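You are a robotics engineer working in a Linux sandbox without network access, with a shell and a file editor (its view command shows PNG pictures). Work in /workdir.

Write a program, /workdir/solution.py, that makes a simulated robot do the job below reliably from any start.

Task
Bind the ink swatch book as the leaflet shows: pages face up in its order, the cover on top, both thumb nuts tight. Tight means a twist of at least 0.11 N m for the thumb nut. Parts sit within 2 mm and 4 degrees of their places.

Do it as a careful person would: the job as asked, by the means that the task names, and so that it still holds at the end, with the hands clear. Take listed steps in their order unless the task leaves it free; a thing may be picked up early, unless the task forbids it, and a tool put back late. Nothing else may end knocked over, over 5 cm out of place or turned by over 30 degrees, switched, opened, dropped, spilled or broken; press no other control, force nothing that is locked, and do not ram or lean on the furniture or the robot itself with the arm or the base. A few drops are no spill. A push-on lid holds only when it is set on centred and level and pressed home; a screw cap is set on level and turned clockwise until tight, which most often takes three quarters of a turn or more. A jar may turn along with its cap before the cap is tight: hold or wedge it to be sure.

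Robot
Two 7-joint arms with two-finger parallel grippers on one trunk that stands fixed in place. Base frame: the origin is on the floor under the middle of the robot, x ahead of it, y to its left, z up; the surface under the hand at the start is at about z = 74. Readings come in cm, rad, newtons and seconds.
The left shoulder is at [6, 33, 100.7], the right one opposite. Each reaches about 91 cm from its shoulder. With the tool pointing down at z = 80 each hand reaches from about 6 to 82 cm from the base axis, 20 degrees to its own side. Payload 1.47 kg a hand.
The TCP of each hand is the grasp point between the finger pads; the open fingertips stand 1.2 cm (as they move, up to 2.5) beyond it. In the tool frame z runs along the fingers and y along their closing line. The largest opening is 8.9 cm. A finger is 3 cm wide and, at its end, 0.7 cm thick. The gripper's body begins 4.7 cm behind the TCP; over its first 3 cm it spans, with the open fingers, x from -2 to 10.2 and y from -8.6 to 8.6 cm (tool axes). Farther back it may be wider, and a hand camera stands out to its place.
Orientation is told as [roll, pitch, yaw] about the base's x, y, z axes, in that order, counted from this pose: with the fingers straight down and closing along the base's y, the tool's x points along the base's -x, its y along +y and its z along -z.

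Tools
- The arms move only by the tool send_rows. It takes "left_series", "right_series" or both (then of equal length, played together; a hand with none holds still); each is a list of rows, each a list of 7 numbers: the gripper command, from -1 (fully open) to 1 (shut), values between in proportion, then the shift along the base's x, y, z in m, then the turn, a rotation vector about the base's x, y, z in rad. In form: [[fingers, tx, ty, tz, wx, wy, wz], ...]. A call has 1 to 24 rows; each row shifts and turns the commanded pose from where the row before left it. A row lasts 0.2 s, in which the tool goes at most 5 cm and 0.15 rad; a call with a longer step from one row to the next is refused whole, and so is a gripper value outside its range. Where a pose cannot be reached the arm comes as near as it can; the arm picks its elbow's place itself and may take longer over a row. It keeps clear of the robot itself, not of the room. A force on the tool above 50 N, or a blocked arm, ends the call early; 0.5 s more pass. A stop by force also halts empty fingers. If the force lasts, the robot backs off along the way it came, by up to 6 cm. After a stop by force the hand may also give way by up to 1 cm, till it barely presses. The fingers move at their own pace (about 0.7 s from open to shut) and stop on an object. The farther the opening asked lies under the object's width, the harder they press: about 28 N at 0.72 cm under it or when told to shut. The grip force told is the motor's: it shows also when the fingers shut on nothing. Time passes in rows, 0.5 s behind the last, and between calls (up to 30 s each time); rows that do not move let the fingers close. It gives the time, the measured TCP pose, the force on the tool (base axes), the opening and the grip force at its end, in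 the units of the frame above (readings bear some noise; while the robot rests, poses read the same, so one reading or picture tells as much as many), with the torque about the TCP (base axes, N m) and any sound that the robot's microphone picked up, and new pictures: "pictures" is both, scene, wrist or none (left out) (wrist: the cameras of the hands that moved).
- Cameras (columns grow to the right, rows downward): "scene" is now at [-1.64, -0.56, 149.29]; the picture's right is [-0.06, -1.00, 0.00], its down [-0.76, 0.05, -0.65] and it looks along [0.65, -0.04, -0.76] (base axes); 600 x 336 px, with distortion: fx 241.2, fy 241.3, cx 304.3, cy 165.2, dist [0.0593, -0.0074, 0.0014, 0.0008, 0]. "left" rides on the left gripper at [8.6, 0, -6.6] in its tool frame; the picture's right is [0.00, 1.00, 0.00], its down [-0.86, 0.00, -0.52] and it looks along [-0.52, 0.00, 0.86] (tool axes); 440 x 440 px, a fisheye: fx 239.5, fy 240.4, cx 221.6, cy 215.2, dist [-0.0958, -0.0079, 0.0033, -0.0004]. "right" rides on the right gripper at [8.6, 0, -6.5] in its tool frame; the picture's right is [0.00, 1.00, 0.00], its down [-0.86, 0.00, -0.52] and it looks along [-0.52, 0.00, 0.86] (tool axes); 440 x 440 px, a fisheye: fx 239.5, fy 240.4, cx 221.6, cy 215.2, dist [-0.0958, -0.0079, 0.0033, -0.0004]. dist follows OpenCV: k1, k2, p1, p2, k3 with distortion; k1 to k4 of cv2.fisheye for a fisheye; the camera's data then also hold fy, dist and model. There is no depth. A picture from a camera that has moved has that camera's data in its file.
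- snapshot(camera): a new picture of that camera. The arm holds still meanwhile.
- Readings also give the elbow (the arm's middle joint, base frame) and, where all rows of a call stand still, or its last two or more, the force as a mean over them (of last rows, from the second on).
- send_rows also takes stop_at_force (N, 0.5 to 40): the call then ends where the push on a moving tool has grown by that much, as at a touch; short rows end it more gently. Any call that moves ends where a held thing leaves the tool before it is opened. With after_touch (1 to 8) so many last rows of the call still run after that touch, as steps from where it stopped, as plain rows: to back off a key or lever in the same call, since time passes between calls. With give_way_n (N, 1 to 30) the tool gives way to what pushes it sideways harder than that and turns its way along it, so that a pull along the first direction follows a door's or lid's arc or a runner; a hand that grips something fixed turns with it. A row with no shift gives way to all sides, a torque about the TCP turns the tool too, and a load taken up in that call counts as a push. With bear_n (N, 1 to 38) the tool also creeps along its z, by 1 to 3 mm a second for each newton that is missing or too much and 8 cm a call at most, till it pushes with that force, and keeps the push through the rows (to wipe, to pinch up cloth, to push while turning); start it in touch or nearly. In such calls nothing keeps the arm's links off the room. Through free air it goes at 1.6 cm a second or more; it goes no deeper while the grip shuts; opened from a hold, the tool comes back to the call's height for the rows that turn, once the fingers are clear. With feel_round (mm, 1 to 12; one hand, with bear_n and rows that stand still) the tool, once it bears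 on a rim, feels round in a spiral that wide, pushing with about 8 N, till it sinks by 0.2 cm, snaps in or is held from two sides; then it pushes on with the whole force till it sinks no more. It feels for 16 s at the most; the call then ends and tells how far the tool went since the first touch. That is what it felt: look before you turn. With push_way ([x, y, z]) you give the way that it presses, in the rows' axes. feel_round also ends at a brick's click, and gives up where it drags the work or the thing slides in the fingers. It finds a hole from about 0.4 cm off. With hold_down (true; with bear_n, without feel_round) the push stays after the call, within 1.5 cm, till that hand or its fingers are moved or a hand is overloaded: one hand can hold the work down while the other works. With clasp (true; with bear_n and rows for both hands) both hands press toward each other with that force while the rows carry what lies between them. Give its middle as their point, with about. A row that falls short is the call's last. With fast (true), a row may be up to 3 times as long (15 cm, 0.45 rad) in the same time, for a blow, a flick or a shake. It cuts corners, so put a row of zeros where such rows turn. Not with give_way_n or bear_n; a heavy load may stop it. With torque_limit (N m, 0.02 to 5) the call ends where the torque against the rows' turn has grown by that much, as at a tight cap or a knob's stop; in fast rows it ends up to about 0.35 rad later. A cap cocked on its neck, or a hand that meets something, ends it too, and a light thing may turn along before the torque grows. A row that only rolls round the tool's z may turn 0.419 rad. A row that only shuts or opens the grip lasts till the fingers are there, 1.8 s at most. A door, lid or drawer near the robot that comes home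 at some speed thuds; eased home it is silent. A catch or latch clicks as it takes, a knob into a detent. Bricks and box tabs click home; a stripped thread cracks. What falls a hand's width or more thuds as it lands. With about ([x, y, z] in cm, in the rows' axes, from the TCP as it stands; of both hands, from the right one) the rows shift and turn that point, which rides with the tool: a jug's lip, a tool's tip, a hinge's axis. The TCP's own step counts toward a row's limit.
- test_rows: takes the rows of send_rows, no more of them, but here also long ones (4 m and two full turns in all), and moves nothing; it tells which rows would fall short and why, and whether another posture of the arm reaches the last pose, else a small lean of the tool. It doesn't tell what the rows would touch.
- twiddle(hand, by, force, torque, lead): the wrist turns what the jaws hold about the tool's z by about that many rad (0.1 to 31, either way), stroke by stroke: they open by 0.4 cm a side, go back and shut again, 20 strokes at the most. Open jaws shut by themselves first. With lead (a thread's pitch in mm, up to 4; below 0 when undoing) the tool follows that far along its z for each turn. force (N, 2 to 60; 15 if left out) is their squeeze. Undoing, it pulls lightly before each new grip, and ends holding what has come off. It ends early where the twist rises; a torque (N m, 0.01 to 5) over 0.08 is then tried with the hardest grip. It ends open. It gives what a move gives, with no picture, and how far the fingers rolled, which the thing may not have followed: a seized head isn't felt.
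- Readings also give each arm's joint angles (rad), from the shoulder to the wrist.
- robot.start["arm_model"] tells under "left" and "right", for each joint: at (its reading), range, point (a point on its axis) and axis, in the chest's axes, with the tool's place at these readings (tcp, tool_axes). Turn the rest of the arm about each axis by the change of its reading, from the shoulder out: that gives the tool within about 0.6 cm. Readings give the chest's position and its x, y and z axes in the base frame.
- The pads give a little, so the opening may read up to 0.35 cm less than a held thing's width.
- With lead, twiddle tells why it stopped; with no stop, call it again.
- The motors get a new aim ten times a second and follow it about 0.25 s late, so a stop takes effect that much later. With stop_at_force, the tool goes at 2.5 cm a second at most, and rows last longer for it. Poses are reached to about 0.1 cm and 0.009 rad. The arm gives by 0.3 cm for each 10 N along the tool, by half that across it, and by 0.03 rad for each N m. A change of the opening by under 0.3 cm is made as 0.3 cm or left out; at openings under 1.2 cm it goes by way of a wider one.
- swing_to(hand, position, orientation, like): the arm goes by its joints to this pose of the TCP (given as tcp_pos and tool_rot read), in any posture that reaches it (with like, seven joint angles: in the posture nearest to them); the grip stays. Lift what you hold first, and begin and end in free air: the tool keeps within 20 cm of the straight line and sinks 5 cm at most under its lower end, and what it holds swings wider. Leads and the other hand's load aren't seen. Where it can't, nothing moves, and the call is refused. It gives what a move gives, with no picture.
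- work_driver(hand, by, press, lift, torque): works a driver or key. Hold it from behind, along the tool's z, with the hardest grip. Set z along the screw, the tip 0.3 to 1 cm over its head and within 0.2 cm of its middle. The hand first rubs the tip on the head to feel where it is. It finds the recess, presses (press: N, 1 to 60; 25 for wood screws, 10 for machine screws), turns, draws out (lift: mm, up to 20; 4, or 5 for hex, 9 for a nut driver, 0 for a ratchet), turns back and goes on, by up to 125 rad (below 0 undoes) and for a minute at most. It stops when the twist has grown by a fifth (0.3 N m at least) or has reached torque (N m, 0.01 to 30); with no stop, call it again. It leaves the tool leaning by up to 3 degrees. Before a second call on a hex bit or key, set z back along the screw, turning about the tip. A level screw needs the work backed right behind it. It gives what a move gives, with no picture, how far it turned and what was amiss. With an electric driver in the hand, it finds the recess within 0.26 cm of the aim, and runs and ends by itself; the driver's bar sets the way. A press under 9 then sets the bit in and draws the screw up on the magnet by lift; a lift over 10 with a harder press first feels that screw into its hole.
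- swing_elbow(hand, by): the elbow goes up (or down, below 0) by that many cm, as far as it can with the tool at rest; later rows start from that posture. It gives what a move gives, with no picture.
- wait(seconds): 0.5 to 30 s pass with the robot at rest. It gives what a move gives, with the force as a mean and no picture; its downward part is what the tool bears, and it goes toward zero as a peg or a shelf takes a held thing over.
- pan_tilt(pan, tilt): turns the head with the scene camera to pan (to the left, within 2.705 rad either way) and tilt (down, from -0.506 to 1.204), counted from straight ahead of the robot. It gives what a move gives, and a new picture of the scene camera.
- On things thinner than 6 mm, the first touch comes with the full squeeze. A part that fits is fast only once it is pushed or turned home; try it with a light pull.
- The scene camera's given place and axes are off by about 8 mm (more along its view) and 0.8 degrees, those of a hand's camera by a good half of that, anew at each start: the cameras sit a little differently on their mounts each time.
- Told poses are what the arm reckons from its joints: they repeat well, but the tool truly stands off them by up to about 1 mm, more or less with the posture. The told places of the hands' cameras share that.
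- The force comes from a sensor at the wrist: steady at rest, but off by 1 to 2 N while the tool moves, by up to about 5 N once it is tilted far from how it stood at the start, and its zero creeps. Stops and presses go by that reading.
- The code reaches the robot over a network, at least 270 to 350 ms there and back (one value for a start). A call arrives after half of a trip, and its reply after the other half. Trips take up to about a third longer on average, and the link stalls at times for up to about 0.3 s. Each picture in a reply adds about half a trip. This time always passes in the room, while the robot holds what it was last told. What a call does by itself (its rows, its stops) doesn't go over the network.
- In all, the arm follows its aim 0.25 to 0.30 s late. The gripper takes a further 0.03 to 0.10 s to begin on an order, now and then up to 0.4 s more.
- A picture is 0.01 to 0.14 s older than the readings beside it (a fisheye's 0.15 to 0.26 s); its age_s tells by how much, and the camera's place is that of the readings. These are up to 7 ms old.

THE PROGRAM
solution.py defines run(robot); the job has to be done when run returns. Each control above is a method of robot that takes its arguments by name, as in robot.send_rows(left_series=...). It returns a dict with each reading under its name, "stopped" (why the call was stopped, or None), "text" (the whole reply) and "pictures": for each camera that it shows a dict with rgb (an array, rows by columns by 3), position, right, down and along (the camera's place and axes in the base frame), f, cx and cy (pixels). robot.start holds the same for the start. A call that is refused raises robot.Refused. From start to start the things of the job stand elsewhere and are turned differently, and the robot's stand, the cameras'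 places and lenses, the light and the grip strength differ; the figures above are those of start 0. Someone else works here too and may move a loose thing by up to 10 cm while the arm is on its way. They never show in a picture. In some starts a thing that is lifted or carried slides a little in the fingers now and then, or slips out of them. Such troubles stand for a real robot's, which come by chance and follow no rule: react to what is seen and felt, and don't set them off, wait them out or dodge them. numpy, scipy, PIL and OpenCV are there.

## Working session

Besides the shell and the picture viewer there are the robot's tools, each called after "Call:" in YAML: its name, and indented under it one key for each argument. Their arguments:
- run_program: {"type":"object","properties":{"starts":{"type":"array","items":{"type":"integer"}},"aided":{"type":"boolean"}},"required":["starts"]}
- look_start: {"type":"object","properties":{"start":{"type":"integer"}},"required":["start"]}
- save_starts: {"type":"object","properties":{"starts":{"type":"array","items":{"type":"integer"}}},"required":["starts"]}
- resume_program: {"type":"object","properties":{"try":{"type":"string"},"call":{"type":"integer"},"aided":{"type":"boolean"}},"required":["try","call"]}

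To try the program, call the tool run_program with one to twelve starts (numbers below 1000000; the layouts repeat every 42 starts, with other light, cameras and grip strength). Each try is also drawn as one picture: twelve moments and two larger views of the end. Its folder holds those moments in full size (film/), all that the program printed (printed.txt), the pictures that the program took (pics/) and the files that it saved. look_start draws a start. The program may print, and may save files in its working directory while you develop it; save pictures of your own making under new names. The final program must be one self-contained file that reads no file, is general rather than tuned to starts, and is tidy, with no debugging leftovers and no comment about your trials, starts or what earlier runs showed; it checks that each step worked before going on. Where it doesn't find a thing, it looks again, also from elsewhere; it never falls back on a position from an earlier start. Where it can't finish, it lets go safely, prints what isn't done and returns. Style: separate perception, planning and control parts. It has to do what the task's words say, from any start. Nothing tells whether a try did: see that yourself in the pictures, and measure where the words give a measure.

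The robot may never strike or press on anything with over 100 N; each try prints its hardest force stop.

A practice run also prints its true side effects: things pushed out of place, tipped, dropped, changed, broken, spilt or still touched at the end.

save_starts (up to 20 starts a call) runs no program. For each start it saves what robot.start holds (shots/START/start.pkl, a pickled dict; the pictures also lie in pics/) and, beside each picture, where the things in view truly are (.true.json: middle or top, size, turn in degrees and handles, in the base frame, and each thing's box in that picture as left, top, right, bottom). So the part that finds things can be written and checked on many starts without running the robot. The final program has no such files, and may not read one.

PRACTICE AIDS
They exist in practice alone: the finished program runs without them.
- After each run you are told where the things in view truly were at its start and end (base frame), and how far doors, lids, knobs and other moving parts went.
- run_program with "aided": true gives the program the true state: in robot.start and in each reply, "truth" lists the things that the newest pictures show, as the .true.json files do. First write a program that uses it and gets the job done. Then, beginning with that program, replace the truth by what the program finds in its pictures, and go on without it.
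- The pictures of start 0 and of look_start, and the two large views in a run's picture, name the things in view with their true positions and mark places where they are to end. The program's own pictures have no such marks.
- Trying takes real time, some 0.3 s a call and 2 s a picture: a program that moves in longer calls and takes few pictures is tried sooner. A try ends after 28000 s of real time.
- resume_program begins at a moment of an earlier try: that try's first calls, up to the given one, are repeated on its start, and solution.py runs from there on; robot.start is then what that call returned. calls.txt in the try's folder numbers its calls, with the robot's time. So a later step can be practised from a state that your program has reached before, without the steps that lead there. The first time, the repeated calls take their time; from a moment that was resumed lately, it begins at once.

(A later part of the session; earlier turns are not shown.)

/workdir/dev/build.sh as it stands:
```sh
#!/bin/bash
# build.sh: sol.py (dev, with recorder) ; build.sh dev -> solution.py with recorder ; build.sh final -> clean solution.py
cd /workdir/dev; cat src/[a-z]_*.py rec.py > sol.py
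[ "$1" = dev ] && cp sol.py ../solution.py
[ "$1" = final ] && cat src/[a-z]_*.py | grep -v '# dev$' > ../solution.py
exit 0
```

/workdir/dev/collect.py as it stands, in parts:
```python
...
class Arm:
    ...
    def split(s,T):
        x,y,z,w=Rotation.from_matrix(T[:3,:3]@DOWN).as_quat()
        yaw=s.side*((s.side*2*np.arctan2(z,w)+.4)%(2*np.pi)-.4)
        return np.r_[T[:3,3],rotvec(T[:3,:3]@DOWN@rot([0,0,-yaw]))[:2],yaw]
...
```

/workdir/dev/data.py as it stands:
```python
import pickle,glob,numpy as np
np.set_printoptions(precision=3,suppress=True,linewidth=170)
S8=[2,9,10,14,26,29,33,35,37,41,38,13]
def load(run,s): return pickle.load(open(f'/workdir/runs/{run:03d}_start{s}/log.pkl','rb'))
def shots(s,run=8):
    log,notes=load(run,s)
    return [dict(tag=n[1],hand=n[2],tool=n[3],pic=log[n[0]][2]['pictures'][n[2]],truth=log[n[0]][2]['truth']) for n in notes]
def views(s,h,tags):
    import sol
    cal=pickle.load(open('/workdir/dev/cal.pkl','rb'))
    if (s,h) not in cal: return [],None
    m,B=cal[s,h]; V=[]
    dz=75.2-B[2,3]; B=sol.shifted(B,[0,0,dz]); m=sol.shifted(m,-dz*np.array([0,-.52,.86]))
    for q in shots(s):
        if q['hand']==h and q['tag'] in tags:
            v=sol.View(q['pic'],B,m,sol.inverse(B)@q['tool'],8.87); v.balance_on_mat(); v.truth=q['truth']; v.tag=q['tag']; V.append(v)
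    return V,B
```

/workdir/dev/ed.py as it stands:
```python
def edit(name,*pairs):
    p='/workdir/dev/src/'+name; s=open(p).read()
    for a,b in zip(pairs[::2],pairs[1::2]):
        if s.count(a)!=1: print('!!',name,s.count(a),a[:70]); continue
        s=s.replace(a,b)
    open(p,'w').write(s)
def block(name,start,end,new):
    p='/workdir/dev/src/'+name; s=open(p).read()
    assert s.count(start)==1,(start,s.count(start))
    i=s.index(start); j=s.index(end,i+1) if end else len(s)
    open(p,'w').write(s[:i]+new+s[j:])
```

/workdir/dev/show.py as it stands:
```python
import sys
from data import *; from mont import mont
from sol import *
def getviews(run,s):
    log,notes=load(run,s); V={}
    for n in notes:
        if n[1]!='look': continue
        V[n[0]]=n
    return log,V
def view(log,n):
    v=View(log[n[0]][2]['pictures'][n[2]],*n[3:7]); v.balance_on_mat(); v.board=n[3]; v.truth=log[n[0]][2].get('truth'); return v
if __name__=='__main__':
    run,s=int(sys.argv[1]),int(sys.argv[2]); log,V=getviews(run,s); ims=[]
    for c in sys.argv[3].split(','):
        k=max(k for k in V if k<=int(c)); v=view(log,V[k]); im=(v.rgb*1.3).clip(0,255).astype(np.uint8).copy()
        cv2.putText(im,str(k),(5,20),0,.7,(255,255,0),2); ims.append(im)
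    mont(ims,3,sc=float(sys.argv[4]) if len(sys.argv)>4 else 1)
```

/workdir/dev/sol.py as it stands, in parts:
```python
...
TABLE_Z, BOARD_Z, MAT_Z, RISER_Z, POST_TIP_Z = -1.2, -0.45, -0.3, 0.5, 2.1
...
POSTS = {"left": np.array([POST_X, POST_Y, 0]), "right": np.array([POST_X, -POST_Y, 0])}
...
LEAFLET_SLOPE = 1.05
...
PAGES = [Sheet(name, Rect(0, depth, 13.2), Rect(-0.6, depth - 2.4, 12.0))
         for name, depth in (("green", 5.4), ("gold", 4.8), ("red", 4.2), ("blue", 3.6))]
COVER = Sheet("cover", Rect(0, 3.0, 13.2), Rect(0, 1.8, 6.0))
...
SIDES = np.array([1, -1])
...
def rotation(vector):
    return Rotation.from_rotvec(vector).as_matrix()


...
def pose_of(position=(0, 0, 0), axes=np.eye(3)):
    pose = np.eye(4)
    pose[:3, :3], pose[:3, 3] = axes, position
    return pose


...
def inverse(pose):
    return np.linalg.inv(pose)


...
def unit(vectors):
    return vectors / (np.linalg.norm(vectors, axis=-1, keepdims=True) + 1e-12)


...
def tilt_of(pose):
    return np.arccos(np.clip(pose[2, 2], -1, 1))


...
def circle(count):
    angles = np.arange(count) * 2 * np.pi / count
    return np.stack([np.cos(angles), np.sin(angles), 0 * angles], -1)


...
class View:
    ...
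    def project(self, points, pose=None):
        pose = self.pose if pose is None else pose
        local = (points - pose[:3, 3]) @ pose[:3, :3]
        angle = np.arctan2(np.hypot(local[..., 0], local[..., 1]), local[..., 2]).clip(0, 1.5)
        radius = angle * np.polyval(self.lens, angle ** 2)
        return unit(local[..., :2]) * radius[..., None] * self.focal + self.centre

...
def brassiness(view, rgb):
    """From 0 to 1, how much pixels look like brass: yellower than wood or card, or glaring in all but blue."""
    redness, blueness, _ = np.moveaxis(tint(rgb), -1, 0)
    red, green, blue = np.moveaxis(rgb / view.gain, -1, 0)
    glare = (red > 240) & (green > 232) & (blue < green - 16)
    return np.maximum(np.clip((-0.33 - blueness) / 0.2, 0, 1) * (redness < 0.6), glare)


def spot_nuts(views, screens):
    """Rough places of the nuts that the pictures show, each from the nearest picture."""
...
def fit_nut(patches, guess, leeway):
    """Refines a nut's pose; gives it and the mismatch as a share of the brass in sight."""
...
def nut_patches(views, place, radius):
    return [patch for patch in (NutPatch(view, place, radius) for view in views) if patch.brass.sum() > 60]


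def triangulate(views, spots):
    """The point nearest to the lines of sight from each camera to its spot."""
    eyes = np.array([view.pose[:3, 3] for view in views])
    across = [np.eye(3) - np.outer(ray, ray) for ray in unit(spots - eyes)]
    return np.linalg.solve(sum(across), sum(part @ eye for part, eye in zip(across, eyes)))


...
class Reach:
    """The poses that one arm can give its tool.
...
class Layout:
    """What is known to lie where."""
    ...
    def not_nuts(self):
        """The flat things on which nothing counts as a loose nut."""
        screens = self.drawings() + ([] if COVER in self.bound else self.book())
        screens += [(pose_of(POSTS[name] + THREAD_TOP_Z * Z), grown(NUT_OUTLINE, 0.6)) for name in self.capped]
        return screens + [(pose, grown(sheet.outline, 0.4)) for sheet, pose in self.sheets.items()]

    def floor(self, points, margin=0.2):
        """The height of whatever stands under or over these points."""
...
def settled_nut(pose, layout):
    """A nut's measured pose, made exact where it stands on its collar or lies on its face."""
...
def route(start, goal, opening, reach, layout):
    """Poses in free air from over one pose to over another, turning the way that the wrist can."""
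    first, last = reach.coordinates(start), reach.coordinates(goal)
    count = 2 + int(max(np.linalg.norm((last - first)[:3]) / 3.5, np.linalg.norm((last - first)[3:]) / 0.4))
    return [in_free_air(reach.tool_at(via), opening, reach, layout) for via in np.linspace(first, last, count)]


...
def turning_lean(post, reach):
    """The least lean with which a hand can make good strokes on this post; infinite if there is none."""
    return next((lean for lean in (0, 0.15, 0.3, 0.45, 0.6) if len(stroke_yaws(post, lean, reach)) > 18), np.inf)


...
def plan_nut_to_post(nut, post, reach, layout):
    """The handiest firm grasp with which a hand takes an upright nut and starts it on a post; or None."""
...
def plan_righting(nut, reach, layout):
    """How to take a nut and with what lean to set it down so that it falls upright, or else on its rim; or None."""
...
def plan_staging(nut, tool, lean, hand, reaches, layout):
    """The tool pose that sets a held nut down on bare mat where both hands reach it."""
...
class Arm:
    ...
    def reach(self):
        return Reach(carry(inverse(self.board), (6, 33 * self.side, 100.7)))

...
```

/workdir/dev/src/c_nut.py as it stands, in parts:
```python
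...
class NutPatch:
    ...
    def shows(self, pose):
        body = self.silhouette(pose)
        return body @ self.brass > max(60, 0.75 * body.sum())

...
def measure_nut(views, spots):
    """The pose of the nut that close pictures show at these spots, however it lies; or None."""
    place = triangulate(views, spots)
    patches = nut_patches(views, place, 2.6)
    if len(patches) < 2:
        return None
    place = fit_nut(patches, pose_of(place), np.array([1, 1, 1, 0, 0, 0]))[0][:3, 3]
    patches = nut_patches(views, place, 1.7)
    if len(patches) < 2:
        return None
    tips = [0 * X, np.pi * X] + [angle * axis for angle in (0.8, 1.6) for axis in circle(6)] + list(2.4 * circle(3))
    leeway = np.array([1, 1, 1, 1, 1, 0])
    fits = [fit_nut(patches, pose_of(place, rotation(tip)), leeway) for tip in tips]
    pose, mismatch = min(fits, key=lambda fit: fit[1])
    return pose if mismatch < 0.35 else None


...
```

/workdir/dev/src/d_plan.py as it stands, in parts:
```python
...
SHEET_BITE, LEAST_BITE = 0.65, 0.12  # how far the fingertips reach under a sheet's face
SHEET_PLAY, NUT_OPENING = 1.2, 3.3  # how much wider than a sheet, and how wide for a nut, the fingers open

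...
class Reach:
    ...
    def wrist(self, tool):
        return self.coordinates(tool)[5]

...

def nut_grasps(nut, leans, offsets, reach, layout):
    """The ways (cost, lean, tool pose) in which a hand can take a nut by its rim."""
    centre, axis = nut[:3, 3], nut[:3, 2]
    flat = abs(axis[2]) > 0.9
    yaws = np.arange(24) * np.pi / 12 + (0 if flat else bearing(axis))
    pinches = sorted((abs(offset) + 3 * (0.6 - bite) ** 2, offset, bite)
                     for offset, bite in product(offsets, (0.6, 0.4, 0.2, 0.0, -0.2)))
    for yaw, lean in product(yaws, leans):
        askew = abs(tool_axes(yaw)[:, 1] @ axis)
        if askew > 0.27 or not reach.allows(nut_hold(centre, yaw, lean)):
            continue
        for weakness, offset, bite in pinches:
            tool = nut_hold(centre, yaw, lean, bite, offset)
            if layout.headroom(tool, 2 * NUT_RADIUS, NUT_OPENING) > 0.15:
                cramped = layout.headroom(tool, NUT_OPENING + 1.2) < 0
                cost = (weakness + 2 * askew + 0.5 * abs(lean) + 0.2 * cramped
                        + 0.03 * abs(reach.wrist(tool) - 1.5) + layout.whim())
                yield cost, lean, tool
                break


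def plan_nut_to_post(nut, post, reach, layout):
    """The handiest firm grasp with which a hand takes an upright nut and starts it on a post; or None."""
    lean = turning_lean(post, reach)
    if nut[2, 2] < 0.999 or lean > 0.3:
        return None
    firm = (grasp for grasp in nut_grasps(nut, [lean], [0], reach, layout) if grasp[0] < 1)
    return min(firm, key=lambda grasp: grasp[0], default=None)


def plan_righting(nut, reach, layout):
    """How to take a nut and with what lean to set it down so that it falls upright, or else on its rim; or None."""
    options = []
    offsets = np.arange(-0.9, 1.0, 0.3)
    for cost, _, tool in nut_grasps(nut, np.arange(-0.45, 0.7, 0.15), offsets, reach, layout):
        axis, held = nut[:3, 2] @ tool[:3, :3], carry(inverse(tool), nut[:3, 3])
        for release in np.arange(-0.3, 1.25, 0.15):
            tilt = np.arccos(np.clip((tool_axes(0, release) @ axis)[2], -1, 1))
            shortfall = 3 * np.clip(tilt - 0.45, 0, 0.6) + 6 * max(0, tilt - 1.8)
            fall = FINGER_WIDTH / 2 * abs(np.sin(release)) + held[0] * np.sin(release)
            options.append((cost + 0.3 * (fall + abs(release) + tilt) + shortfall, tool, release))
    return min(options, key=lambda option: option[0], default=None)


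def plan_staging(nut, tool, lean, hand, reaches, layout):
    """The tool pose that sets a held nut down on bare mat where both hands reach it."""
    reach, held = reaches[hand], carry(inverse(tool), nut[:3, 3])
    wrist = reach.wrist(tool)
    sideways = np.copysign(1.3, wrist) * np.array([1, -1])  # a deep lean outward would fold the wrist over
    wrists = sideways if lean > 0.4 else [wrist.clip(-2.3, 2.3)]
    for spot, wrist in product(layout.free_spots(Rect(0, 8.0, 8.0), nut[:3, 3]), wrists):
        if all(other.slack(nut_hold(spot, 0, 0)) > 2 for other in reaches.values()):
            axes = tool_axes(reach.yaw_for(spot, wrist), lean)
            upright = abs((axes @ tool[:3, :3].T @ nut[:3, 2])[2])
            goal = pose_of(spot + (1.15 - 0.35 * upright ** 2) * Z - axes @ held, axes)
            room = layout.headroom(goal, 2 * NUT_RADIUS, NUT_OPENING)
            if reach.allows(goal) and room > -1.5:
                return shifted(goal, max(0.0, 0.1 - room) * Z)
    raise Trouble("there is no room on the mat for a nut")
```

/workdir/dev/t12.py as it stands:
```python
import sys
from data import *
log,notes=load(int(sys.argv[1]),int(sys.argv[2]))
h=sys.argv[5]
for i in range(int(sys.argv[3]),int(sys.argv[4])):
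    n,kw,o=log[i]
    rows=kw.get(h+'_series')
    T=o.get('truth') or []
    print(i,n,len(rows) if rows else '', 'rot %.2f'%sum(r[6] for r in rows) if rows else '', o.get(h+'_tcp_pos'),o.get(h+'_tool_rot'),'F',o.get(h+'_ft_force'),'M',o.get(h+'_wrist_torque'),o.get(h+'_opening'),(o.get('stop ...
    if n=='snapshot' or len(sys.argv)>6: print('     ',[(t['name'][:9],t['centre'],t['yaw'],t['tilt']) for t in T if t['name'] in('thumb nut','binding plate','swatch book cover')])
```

```bash
cd /workdir/dev; python3 show.py 37 337 386,388,390,392,394,396 1; python3 t12.py 37 337 386 387 left all; cat > t21.py <<'E'
from show import *
import sol
log,V=getviews(37,337)
for lo,hi in ((384,399),(419,434),(454,469)):
    vs=[view(log,V[k]) for k in sorted(V) if lo<=k<=hi]
    L=Layout(); L.bound=PAGES+[COVER]; L.capped=['left']
    sp=[spot_nuts([v],L.not_nuts()) for v in vs]
    print(sp)
    S=[(v,min(s,key=lambda p:np.linalg.norm(p-[-3,6,0]))) for v,s in zip(vs,sp) if s][:3]
    views,spots=zip(*S)
    place = triangulate(views, spots); print('tri',place)
    patches = nut_patches(views, place, 2.6)
    place = fit_nut(patches, pose_of(place), np.array([1, 1, 1, 0, 0, 0]))[0][:3, 3]; print(place)
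    patches = nut_patches(views, place, 1.7)
    tips = [0 * X, np.pi * X] + [angle * axis for angle in (0.8, 1.6) for axis in circle(6)] + list(2.4 * circle(3))
    fits = [fit_nut(patches, pose_of(place, rotation(tip)), np.array([1, 1, 1, 1, 1, 0])) for tip in tips]
    for p,m in sorted(fits,key=lambda f:f[1])[:3]: print(p[:3,3],p[:3,2],m)
ims=[]
for v in views:
    c=v.project(place).astype(int); r=v.rgb[c[1]-50:c[1]+50,c[0]-50:c[0]+50]
    ims+= [cv2.resize((r*1.3).clip(0,255).astype(np.uint8),None,fx=4,fy=4), cv2.resize(np.dstack([(brassiness(v,r)*255).astype(np.uint8)]*3),None,fx=4,fy=4)]
cv2.imwrite('/workdir/v2.png',np.vstack([np.hstack(ims[0::2]),np.hstack(ims[1::2])])[...,::-1])
E
python3 t21.py
```

```text
386 send_rows 17 rot -1.80 [66.08, 11.18, 79.86] [-0.004, 0.007, 2.597] F [-1.0, 1.0, -0.3] M [-0.14, -0.18, 0.0] 8.83 
      [('swatch bo', [69.7, 5.5, 76.2], -91.0, 0), ('thumb nut', [65.2, 11.4, 75.9], -61.0, 10), ('thumb nut', [70.0, 10.1, 76.9], 82.0, 0), ('binding p', [68.4, 5.6, 76.1], -90.0, 0)]
[[array([-3.512,  5.177,  0.   ])], [array([-3.75,  6.25,  0.  ])], [array([-2.557,  6.388,  0.   ])], [array([-3.373,  5.133,  0.   ])], [array([-3.709,  6.17 ,  0.   ])], [array([-2.525,  6.329,  0.   ])], [array([-3.397,  5.154,  0.   ])]]
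tri [-3.104  5.848  0.915]
[-3.166  5.848  0.848]
[-3.205  5.846  0.867] [-0.104  0.022  0.994] 0.5115484603512188
[-3.184  5.845  0.859] [-0.058  0.006  0.998] 0.5116566137026626
[-3.207  5.844  0.867] [-0.109  0.008  0.994] 0.5118334254874092
[[array([-3.445,  5.17 ,  0.   ])], [array([-3.75,  6.25,  0.  ])], [array([-2.561,  6.421,  0.   ])], [array([-3.39 ,  5.103,  0.   ])], [array([-3.788,  6.206,  0.   ])], [array([-2.489,  6.342,  0.   ])], [array([-3.45 ,  5.125,  0.   ])]]
tri [-3.081  5.855  0.915]
[-3.164  5.861  0.86 ]
[-3.201  5.862  0.871] [-0.108  0.023  0.994] 0.478043221655817
[-3.182  5.859  0.863] [-0.059  0.001  0.998] 0.4780984741883519
[-3.204  5.861  0.872] [-0.108  0.006  0.994] 0.4783040061414302
[[array([-3.455,  5.184,  0.   ])], [array([-3.72 ,  6.216,  0.   ])], [array([-2.581,  6.347,  0.   ])], [array([-3.342,  5.181,  0.   ])], [array([-3.657,  6.159,  0.   ])], [array([-2.489,  6.342,  0.   ])], [array([-3.308,  5.212,  0.   ])]]
tri [-3.094  5.832  0.866]
[-3.184  5.843  0.843]
[-3.201  5.842  0.84 ] [-0.071  0.011  0.997] 0.47724277069120646
[-3.216  5.846  0.846] [-0.109  0.034  0.993] 0.47765329134534174
[-3.22   5.845  0.849] [-0.108  0.008  0.994] 0.47804303502025897
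```

View /workdir/v.png

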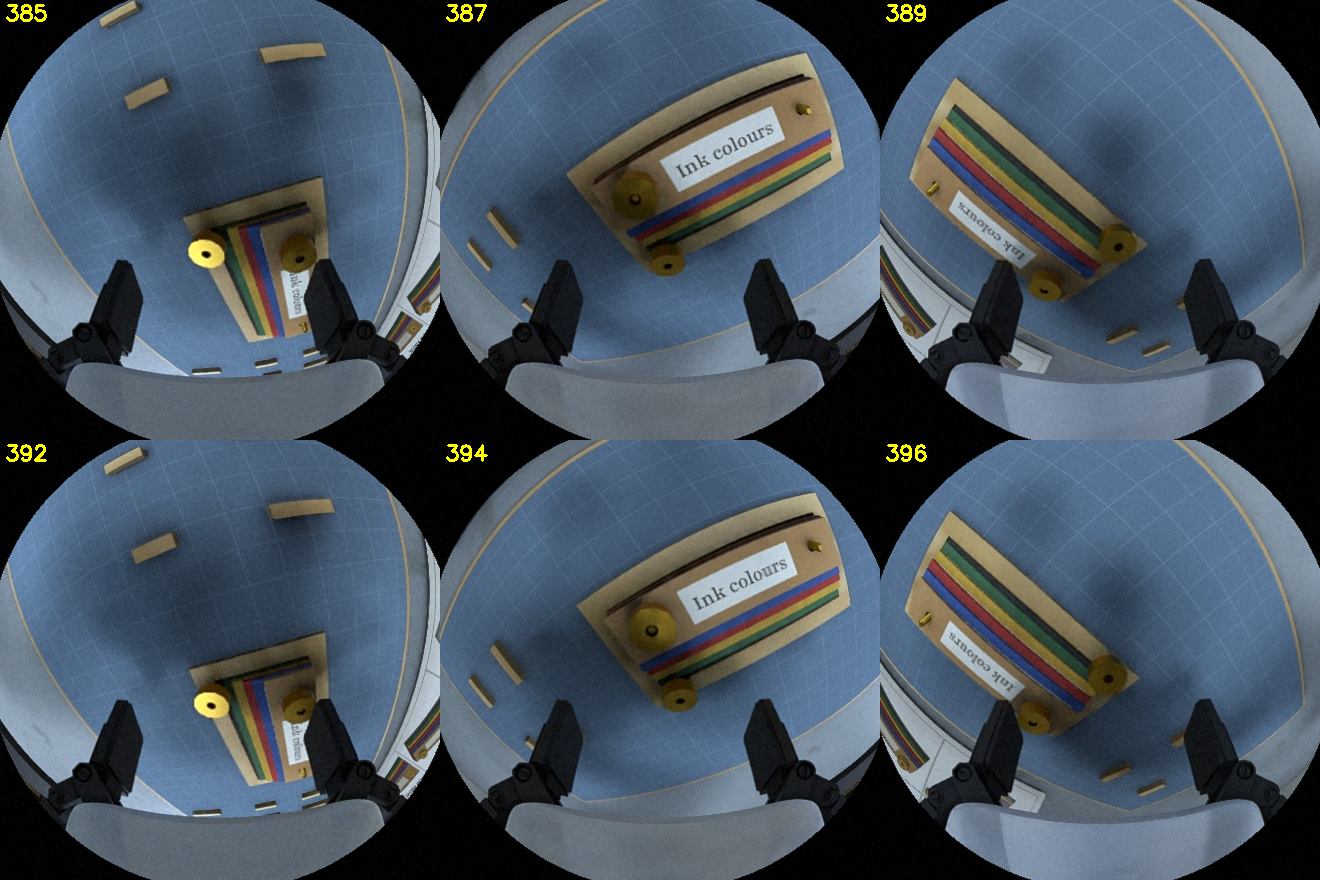

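View /workdir/v2.png

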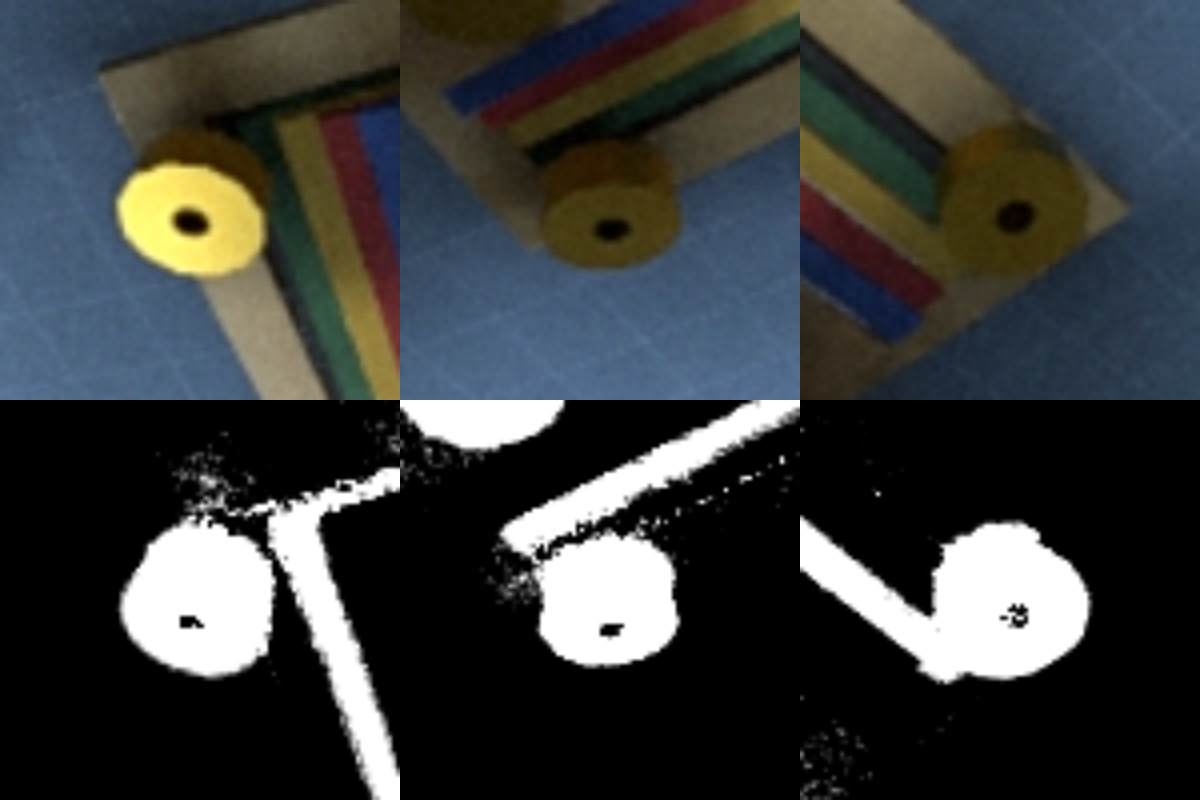

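```bash
cd /workdir/dev; cat tdrop.py; python3 - <<'E'
from ed import *
edit('d_plan.py','''    firm = (grasp for grasp in nut_grasps(nut, [lean], [0], reach, layout) if grasp[0] < 1)
    return min(firm, key=lambda grasp: grasp[0], default=None)
''','''    return min(nut_grasps(nut, [lean], [0], NUT_BITES[:-1], reach, layout), key=lambda grasp: grasp[0], default=None)
''',
'def nut_grasps(nut, leans, offsets, reach, layout):','def nut_grasps(nut, leans, offsets, bites, reach, layout):',
'''    pinches = sorted((abs(offset) + 3 * (0.6 - bite) ** 2, offset, bite)
                     for offset, bite in product(offsets, (0.6, 0.4, 0.2, 0.0, -0.2)))
''','''    pinches = sorted((abs(offset) + 3 * (0.6 - bite) ** 2, offset, bite) for offset, bite in product(offsets, bites))
''',
'np.arange(-0.45, 0.7, 0.15), offsets, reach, layout)','np.arange(-0.45, 0.7, 0.15), offsets, NUT_BITES, reach, layout)',
'''SHEET_PLAY, NUT_OPENING =''','''NUT_BITES = (0.6, 0.4, 0.2, 0.0, -0.2)  # how far they reach beyond a nut's middle; the last barely holds
SHEET_PLAY, NUT_OPENING =''',
'''    wrist = reach.wrist(tool)
    sideways = np.copysign(1.3, wrist) * np.array([1, -1])  # a deep lean outward would fold the wrist over
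    wrists = sideways if lean > 0.4 else [wrist.clip(-2.3, 2.3)]
''','''    # Sideways, a deep lean does not fold the wrist over, and a nut left on its rim can be taken either way round.
    wrists = np.copysign(1.3, reach.wrist(tool)) * SIDES
''')
edit('c_nut.py','''    return pose if mismatch < 0.35 else None
''','''    return pose if mismatch < 0.35 or all(patch.shows(pose) for patch in patches) else None
''')
E
./build.sh; nproc; cat data.py; ls ../shots | wc -l; cat ../shots/37/pics/*scene*.true.json 2>/dev/null | head -c 1500 || ls ../shots/37
```

```text
from sol import *
import pickle,time,sys
ALL=PAGES+[COVER]; HOME=dict(green=(3.65,-18),gold=(-11.55,-18),red=(4.25,18),blue=(-3.47,-18),cover=(-3.15,18))
LAY=[(61.5,.5)]*5+[(61.5,-4.5),(61.5,5.5),(61.5,-9.5),(61.5,10.5),(66.5,-9.5),(66.5,-4.5),(66.5,.5),(66.5,5.5),(66.5,10.5),(71.5,-9.5)]
rng=np.random.default_rng(0); C=[]
for n,(k,f,P) in list(enumerate(pickle.load(open('drops.pkl','rb'))))[::int(sys.argv[1])]:
    bx,by=LAY[n%len(LAY)]
    F=np.array([bx+1.95,by,75.2]); R={h:Reach(np.array([6,33*s,100.7])-F) for h,s in (('left',1),('right',-1))}
    L=Layout(); L.bound=ALL[:k]; sh=ALL[k]
    for s in ALL: L.risers[s]=pose_of((*HOME[s.name],.5))
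    for s in ALL[k+1:]: L.sheets[s]=settled_sheet(P[s.name])
    p=settled_sheet(P[sh.name]); t=time.time()
    try:
        c,h,hold,g=plan_sheet_move(sh,p,R,L)
        msg='%.2f %s tip %s rel %s world roll %.2f %s'%(c,h[0],carry(hold,[0,0,tip_depth(span(sh,hold))]),hold[:2,2],(p@hold)[2,1],'RELAY' if g[2,3]<0 else '')
    except Trouble: c=9; msg='NONE'
    C.append(c)
    if c>1.8: print(n,bx,by,sh.name,p[:3,3],'slope',p[2,:2],'yaw %.2f'%yaw_of(p),msg,'%.1fs'%(time.time()-t))
print(np.histogram(C,[0,.6,1,1.4,1.8,2.5,3.5,8,10]))
2
import pickle,glob,numpy as np
np.set_printoptions(precision=3,suppress=True,linewidth=170)
S8=[2,9,10,14,26,29,33,35,37,41,38,13]
def load(run,s): return pickle.load(open(f'/workdir/runs/{run:03d}_start{s}/log.pkl','rb'))
def shots(s,run=8):
    log,notes=load(run,s)
    return [dict(tag=n[1],hand=n[2],tool=n[3],pic=log[n[0]][2]['pictures'][n[2]],truth=log[n[0]][2]['truth']) for n in notes]
def views(s,h,tags):
    import sol
    cal=pickle.load(open('/workdir/dev/cal.pkl','rb'))
    if (s,h) not in cal: return [],None
    m,B=cal[s,h]; V=[]
    dz=75.2-B[2,3]; B=sol.shifted(B,[0,0,dz]); m=sol.shifted(m,-dz*np.array([0,-.52,.86]))
    for q in shots(s):
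        if q['hand']==h and q['tag'] in tags:
            v=sol.View(q['pic'],B,m,sol.inverse(B)@q['tool'],8.87); v.balance_on_mat(); v.truth=q['truth']; v.tag=q['tag']; V.append(v)
    return V,B
46
{"time_s": 0.0, "things": [{"name": "green swatch page", "centre": [72.1, -7.5, 75.8], "size": [13.2, 5.4, 0.2], "yaw": -90.0, "tilt": 0, "foot_top_z": [75.7, 75.9], "box": [337, 155, 374, 170]}, {"name": "gold swatch page", "centre": [56.9, -7.5, 75.8], "size": [13.2, 4.8, 0.2], "yaw": -90.0, "tilt": 0, "foot_top_z": [75.7, 75.9], "box": [333, 186, 374, 203]}, {"name": "red swatch page", "centre": [72.7, 28.5, 75.8], "size": [13.2, 4.2, 0.2], "yaw": -90.0, "tilt": 0, "foot_top_z": [75.7, 75.9], "box": [243, 143, 279, 156]}, {"name": "blue swatch page", "centre": [65.0, -7.5, 75.8], "size": [13.2, 3.6, 0.2], "yaw": -90.0, "tilt": 0, "foot_top_z": [75.7, 75.9], "box": [336, 170, 374, 183]}, {"name": "swatch book cover", "centre": [65.3, 28.5, 75.8], "size": [13.2, 3.0, 0.2], "yaw": -90.0, "tilt": 0, "foot_top_z": [75.7, 75.9], "box": [237, 158, 274, 168]}, {"name": "thumb nut", "centre": [66.6, 39.1, 74.5], "size": [2.1, 2.1, 1.1], "yaw": -113.0, "tilt": 0, "foot_top_z": [74.0, 75.1], "box": [227, 156, 233, 162]}, {"name": "thumb nut", "centre": [51.5, 35.3, 75.0], "size": [2.1, 2.1, 1.1], "yaw": 94.0, "tilt": 90, "foot_top_z": [73.5, 76.5], "box": [222, 189, 229, 194]}, {"name": "binding board", "centre": [66.5, 10.5, 74.8], "size": [54.0, 28.0, 1.7], "yaw": -90.0, "tilt": 0, "foot_top_z": [74.0, 75.7], "box": [220, 135, 382, 213]}, {"name": "binding plate", "centre": [68.5, 10.5, 76.1], "size": [13.2, 5.7, 2.4], "yaw": -90.0, "tilt": 0, "foot_top_z": [74.9, 77.3], "box": [28
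```

```bash
cd /workdir/dev; cat > tloop.py <<'E'
from sol import *
import json,glob,sys,time
ALL=PAGES+[COVER]; HOME=dict(green=(3.65,-18),gold=(-11.55,-18),red=(4.25,18),blue=(-3.47,-18),cover=(-3.15,18))
def ax(a):
    a=unit(np.array(a,float)); v=np.cross(Z,a); return rotation(unit(v)*np.arccos(a[2])) if np.linalg.norm(v)>1e-6 else (np.eye(3) if a[2]>0 else rotation(np.pi*X))
def world(bx,by):
    F=np.array([bx+1.95,by,75.2]); R={h:Reach(np.array([6,33*s,100.7])-F) for h,s in (('left',1),('right',-1))}
    L=Layout(); L.bound=list(ALL); L.leaflet=pose_of((15.5,-5,TABLE_Z),rotation(-LEAFLET_SLOPE*Y))
    for s in ALL: L.risers[s]=pose_of((*HOME[s.name],.5))
    return F,R,L
def loop(nut,R,L,post):
    out=[]
    near=lambda p:sorted(R,key=lambda h:np.linalg.norm(R[h].shoulder-p))
    own=min(near(post),key=lambda h:turning_lean(post,R[h]))
    for k in range(5):
        nut=settled_nut(nut,L); hands=near(nut[:3,3])
        for h in (hands[0],own):
            g=plan_nut_to_post(nut,post,R[h],L)
            if g: return True,out+['%s direct %.2f'%(h[0],g[0])]
        for h in hands:
            r=plan_righting(nut,R[h],L)
            if r: break
        else: return False,out+['NOGRASP']
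        c,tool,rel=r
        try: g=plan_staging(nut,tool,rel,h,R,L)
        except Trouble: return False,out+['NOSTAGE rel %.2f'%rel]
        try: route(tool,g,2.05,R[h],L)
        except Trouble: return False,out+['NOROUTE']
        n2=g@inverse(tool)@nut; t=tilt_of(n2)
        out.append('%s c%.2f w%.1f rel%.2f tilt%.2f'%(h[0],c,R[h].wrist(tool),rel,t))
        a=Z if t<0.8 else -Z if t>2.0 else unit(n2[:3,2]*[1,1,0])-0.05*Z
        nut=pose_of((*n2[:2,3],MAT_Z+(0.7 if t<.8 else .4 if t>2 else 1.025)),ax(a))
    return False,out+['LOOP']
if sys.argv[1]=='real':
    for s in range(42):
        T=json.load(open(glob.glob(f'../shots/{s}/pics/*scene*.true.json')[0]))['things']
        g=[t for t in T if t['name'].startswith('gold') or t['name'].startswith('green')][0]; off=HOME[g['name'].split()[0]]
        bx,by=g['centre'][0]-off[0]-1.95,g['centre'][1]-off[1]; F,R,L=world(bx,by)
        for t in (t for t in T if t['name']=='thumb nut'):
            p=np.array(t['centre'])-F; y=np.radians(t['yaw']); tl=np.radians(t['tilt'])
            A=[Z] if t['tilt']<8 else [np.array([np.sin(tl)*np.cos(y+q),np.sin(tl)*np.sin(y+q),np.cos(tl)]) for q in (1.57,-1.57)]
            for a in A:
                for nm,post in POSTS.items():
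                    ok,o=loop(pose_of(p+.15*a,ax(a)),R,L,post)
                    if not ok or (len(o)>1 and nm=='left'): print(s,'OK ' if ok else 'BAD',nm,p,a,o,flush=True)
else:
    rng=np.random.default_rng(int(sys.argv[1])); N=[]
    LAY=[(61.5,.5)]*3+[(61.5,-4.5),(61.5,5.5),(61.5,-9.5),(61.5,10.5),(66.5,-9.5),(66.5,-4.5),(66.5,.5),(66.5,5.5),(66.5,10.5),(71.5,-9.5)]
    t0=time.time()
    while time.time()-t0<float(sys.argv[2]):
        bx,by=LAY[rng.integers(len(LAY))]; F,R,L=world(bx,by)
        p=np.array([rng.uniform(-19,12),rng.uniform(-29,29),0]) if rng.random()<.6 else np.array([rng.uniform(-7,8),rng.uniform(-11,11),0])
        fl=L.floor(p+1.1*circle(9),0)
        if np.ptp(fl)>0.01: continue
        kind=rng.integers(4); q=rng.uniform(0,7)
        a=[Z,-Z,np.array([np.cos(q),np.sin(q),-.05])][min(kind,2)]; p[2]=fl[0]+[.7,.4,1.025][min(kind,2)]
        ok,o=loop(pose_of(p,ax(a)),R,L,POSTS[['left','right'][rng.integers(2)]]); N.append(len(o) if ok else 9)
        if not ok or len(o)>3: print('OK ' if ok else 'BAD',bx,by,p,a,o,flush=True)
    print(np.bincount(N))
E
(timeout 560 python3 tloop.py real > l1.txt 2>&1 &  timeout 560 python3 tloop.py 1 400 > l2.txt 2>&1; wait); cut -c1-230 l1.txt l2.txt
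```

```text
2 OK  left [-16.85   7.6   -0.2 ] [ 0.999 -0.036  0.   ] ['l c1.98 w0.5 rel0.75 tilt0.37', 'l direct 0.12']
2 OK  left [-16.85   7.6   -0.2 ] [-0.999  0.034  0.   ] ['l c1.50 w-2.6 rel0.90 tilt0.37', 'l direct 0.12']
8 OK  left [-5.55 28.3  -0.7 ] [0. 0. 1.] ['l c0.73 w1.7 rel0.00 tilt0.00', 'l direct 0.12']
9 OK  left [ 5.55 28.2  -0.2 ] [ 0.069 -0.998  0.   ] ['l c2.00 w-1.3 rel0.75 tilt0.37', 'l direct 0.12']
9 OK  left [ 5.55 28.2  -0.2 ] [-0.071  0.998  0.   ] ['l c1.01 w1.8 rel0.90 tilt0.37', 'l direct 0.12']
10 OK  left [-16.65   7.9   -0.3 ] [-0.746  0.173  0.643] ['r c0.86 w2.3 rel0.00 tilt0.42', 'r direct 0.12']
10 OK  left [-16.65   7.9   -0.3 ] [ 0.747 -0.172  0.643] ['r c1.73 w2.6 rel0.00 tilt0.32', 'r direct 0.12']
14 OK  left [13.05 23.1  -0.2 ] [-0.999 -0.034  0.   ] ['l c2.83 w0.2 rel-0.30 tilt0.82', 'l c1.01 w-1.8 rel1.20 tilt0.42', 'l direct 0.12']
14 OK  left [13.05 23.1  -0.2 ] [0.999 0.036 0.   ] ['l c1.70 w0.2 rel1.20 tilt0.52', 'l direct 0.12']
16 OK  left [ 8.75 28.2  -0.7 ] [0. 0. 1.] ['l c0.73 w1.7 rel0.00 tilt0.00', 'l direct 0.12']
19 OK  left [-17.55   7.2   -0.7 ] [0. 0. 1.] ['l c0.45 w0.6 rel0.00 tilt0.00', 'l direct 0.12']
26 OK  left [-18.45  18.4   -0.7 ] [ 0. -0. -1.] ['l c4.30 w0.6 rel1.20 tilt1.79', 'l c0.91 w1.3 rel1.20 tilt0.42', 'l direct 0.12']
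26 OK  left [-18.45  18.4   -0.7 ] [-0.  0. -1.] ['l c4.30 w0.6 rel1.20 tilt1.79', 'l c0.91 w1.3 rel1.20 tilt0.42', 'l direct 0.12']
29 OK  left [-17.05  -2.7   -0.2 ] [-0.999 -0.034  0.   ] ['l c1.12 w-2.5 rel0.90 tilt0.37', 'l direct 0.12']
29 OK  left [-17.05  -2.7   -0.2 ] [0.999 0.036 0.   ] ['l c1.94 w0.6 rel0.75 tilt0.37', 'l direct 0.12']
33 OK  left [-5.35 27.9  -0.2 ] [0.018 1.    0.   ] ['l c1.35 w1.6 rel0.75 tilt0.37', 'l direct 0.12']
33 OK  left [-5.35 27.9  -0.2 ] [-0.017 -1.     0.   ] ['l c2.04 w-1.5 rel0.75 tilt0.37', 'l direct 0.12']
33 OK  left [-16.65   8.    -0.2 ] [ 0.249 -0.77   0.588] ['l c1.68 w-0.7 rel0.60 tilt0.34', 'l direct 0.12']
33 OK  left [-16.65   8.    -0.2 ] [-0.251  0.769  0.588] ['l c1.64 w2.4 rel0.60 tilt0.34', 'l direct 0.12']
35 OK  left [-16.85  -0.8   -0.4 ] [-0.404  0.124  0.906] ['r c0.96 w2.5 rel0.00 tilt0.17', 'r direct 0.12']
35 OK  left [-16.85  -0.8   -0.4 ] [ 0.404 -0.123  0.906] ['r c1.26 w2.5 rel-0.30 tilt0.44', 'r direct 0.12']
37 OK  left [-1.85 28.6  -0.7 ] [0. 0. 1.] ['l c0.42 w1.5 rel0.00 tilt0.00', 'l direct 0.12']
37 OK  left [-16.95  24.8   -0.2 ] [-0.998 -0.069  0.   ] ['l c3.13 w0.0 rel0.00 tilt1.42', 'l c1.01 w-1.8 rel1.20 tilt0.42', 'l direct 0.12']
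37 OK  left [-16.95  24.8   -0.2 ] [0.998 0.071 0.   ] ['l c2.00 w0.0 rel0.75 tilt0.37', 'l direct 0.12']
38 OK  left [-17.05   2.2   -0.7 ] [0. 0. 1.] ['l c0.87 w0.6 rel0.00 tilt0.15', 'l direct 0.12']
BAD 71.5 -9.5 [ 9.437 -6.909  0.725] [-0.338  0.941 -0.05 ] ['NOGRASP']
OK  71.5 -9.5 [ 9.128 15.391  0.1  ] [-0. -0. -1.] ['l c8.57 w0.6 rel-0.30 tilt2.24', 'l c4.27 w1.5 rel1.20 tilt1.79', 'l c0.91 w1.3 rel1.20 tilt0.42', 'r direct 1.23']
[  0 116 330 161   1   0   0   0   0   1]
```

```bash
cd /workdir/dev; ./build.sh dev
```

```text
(no output)
```

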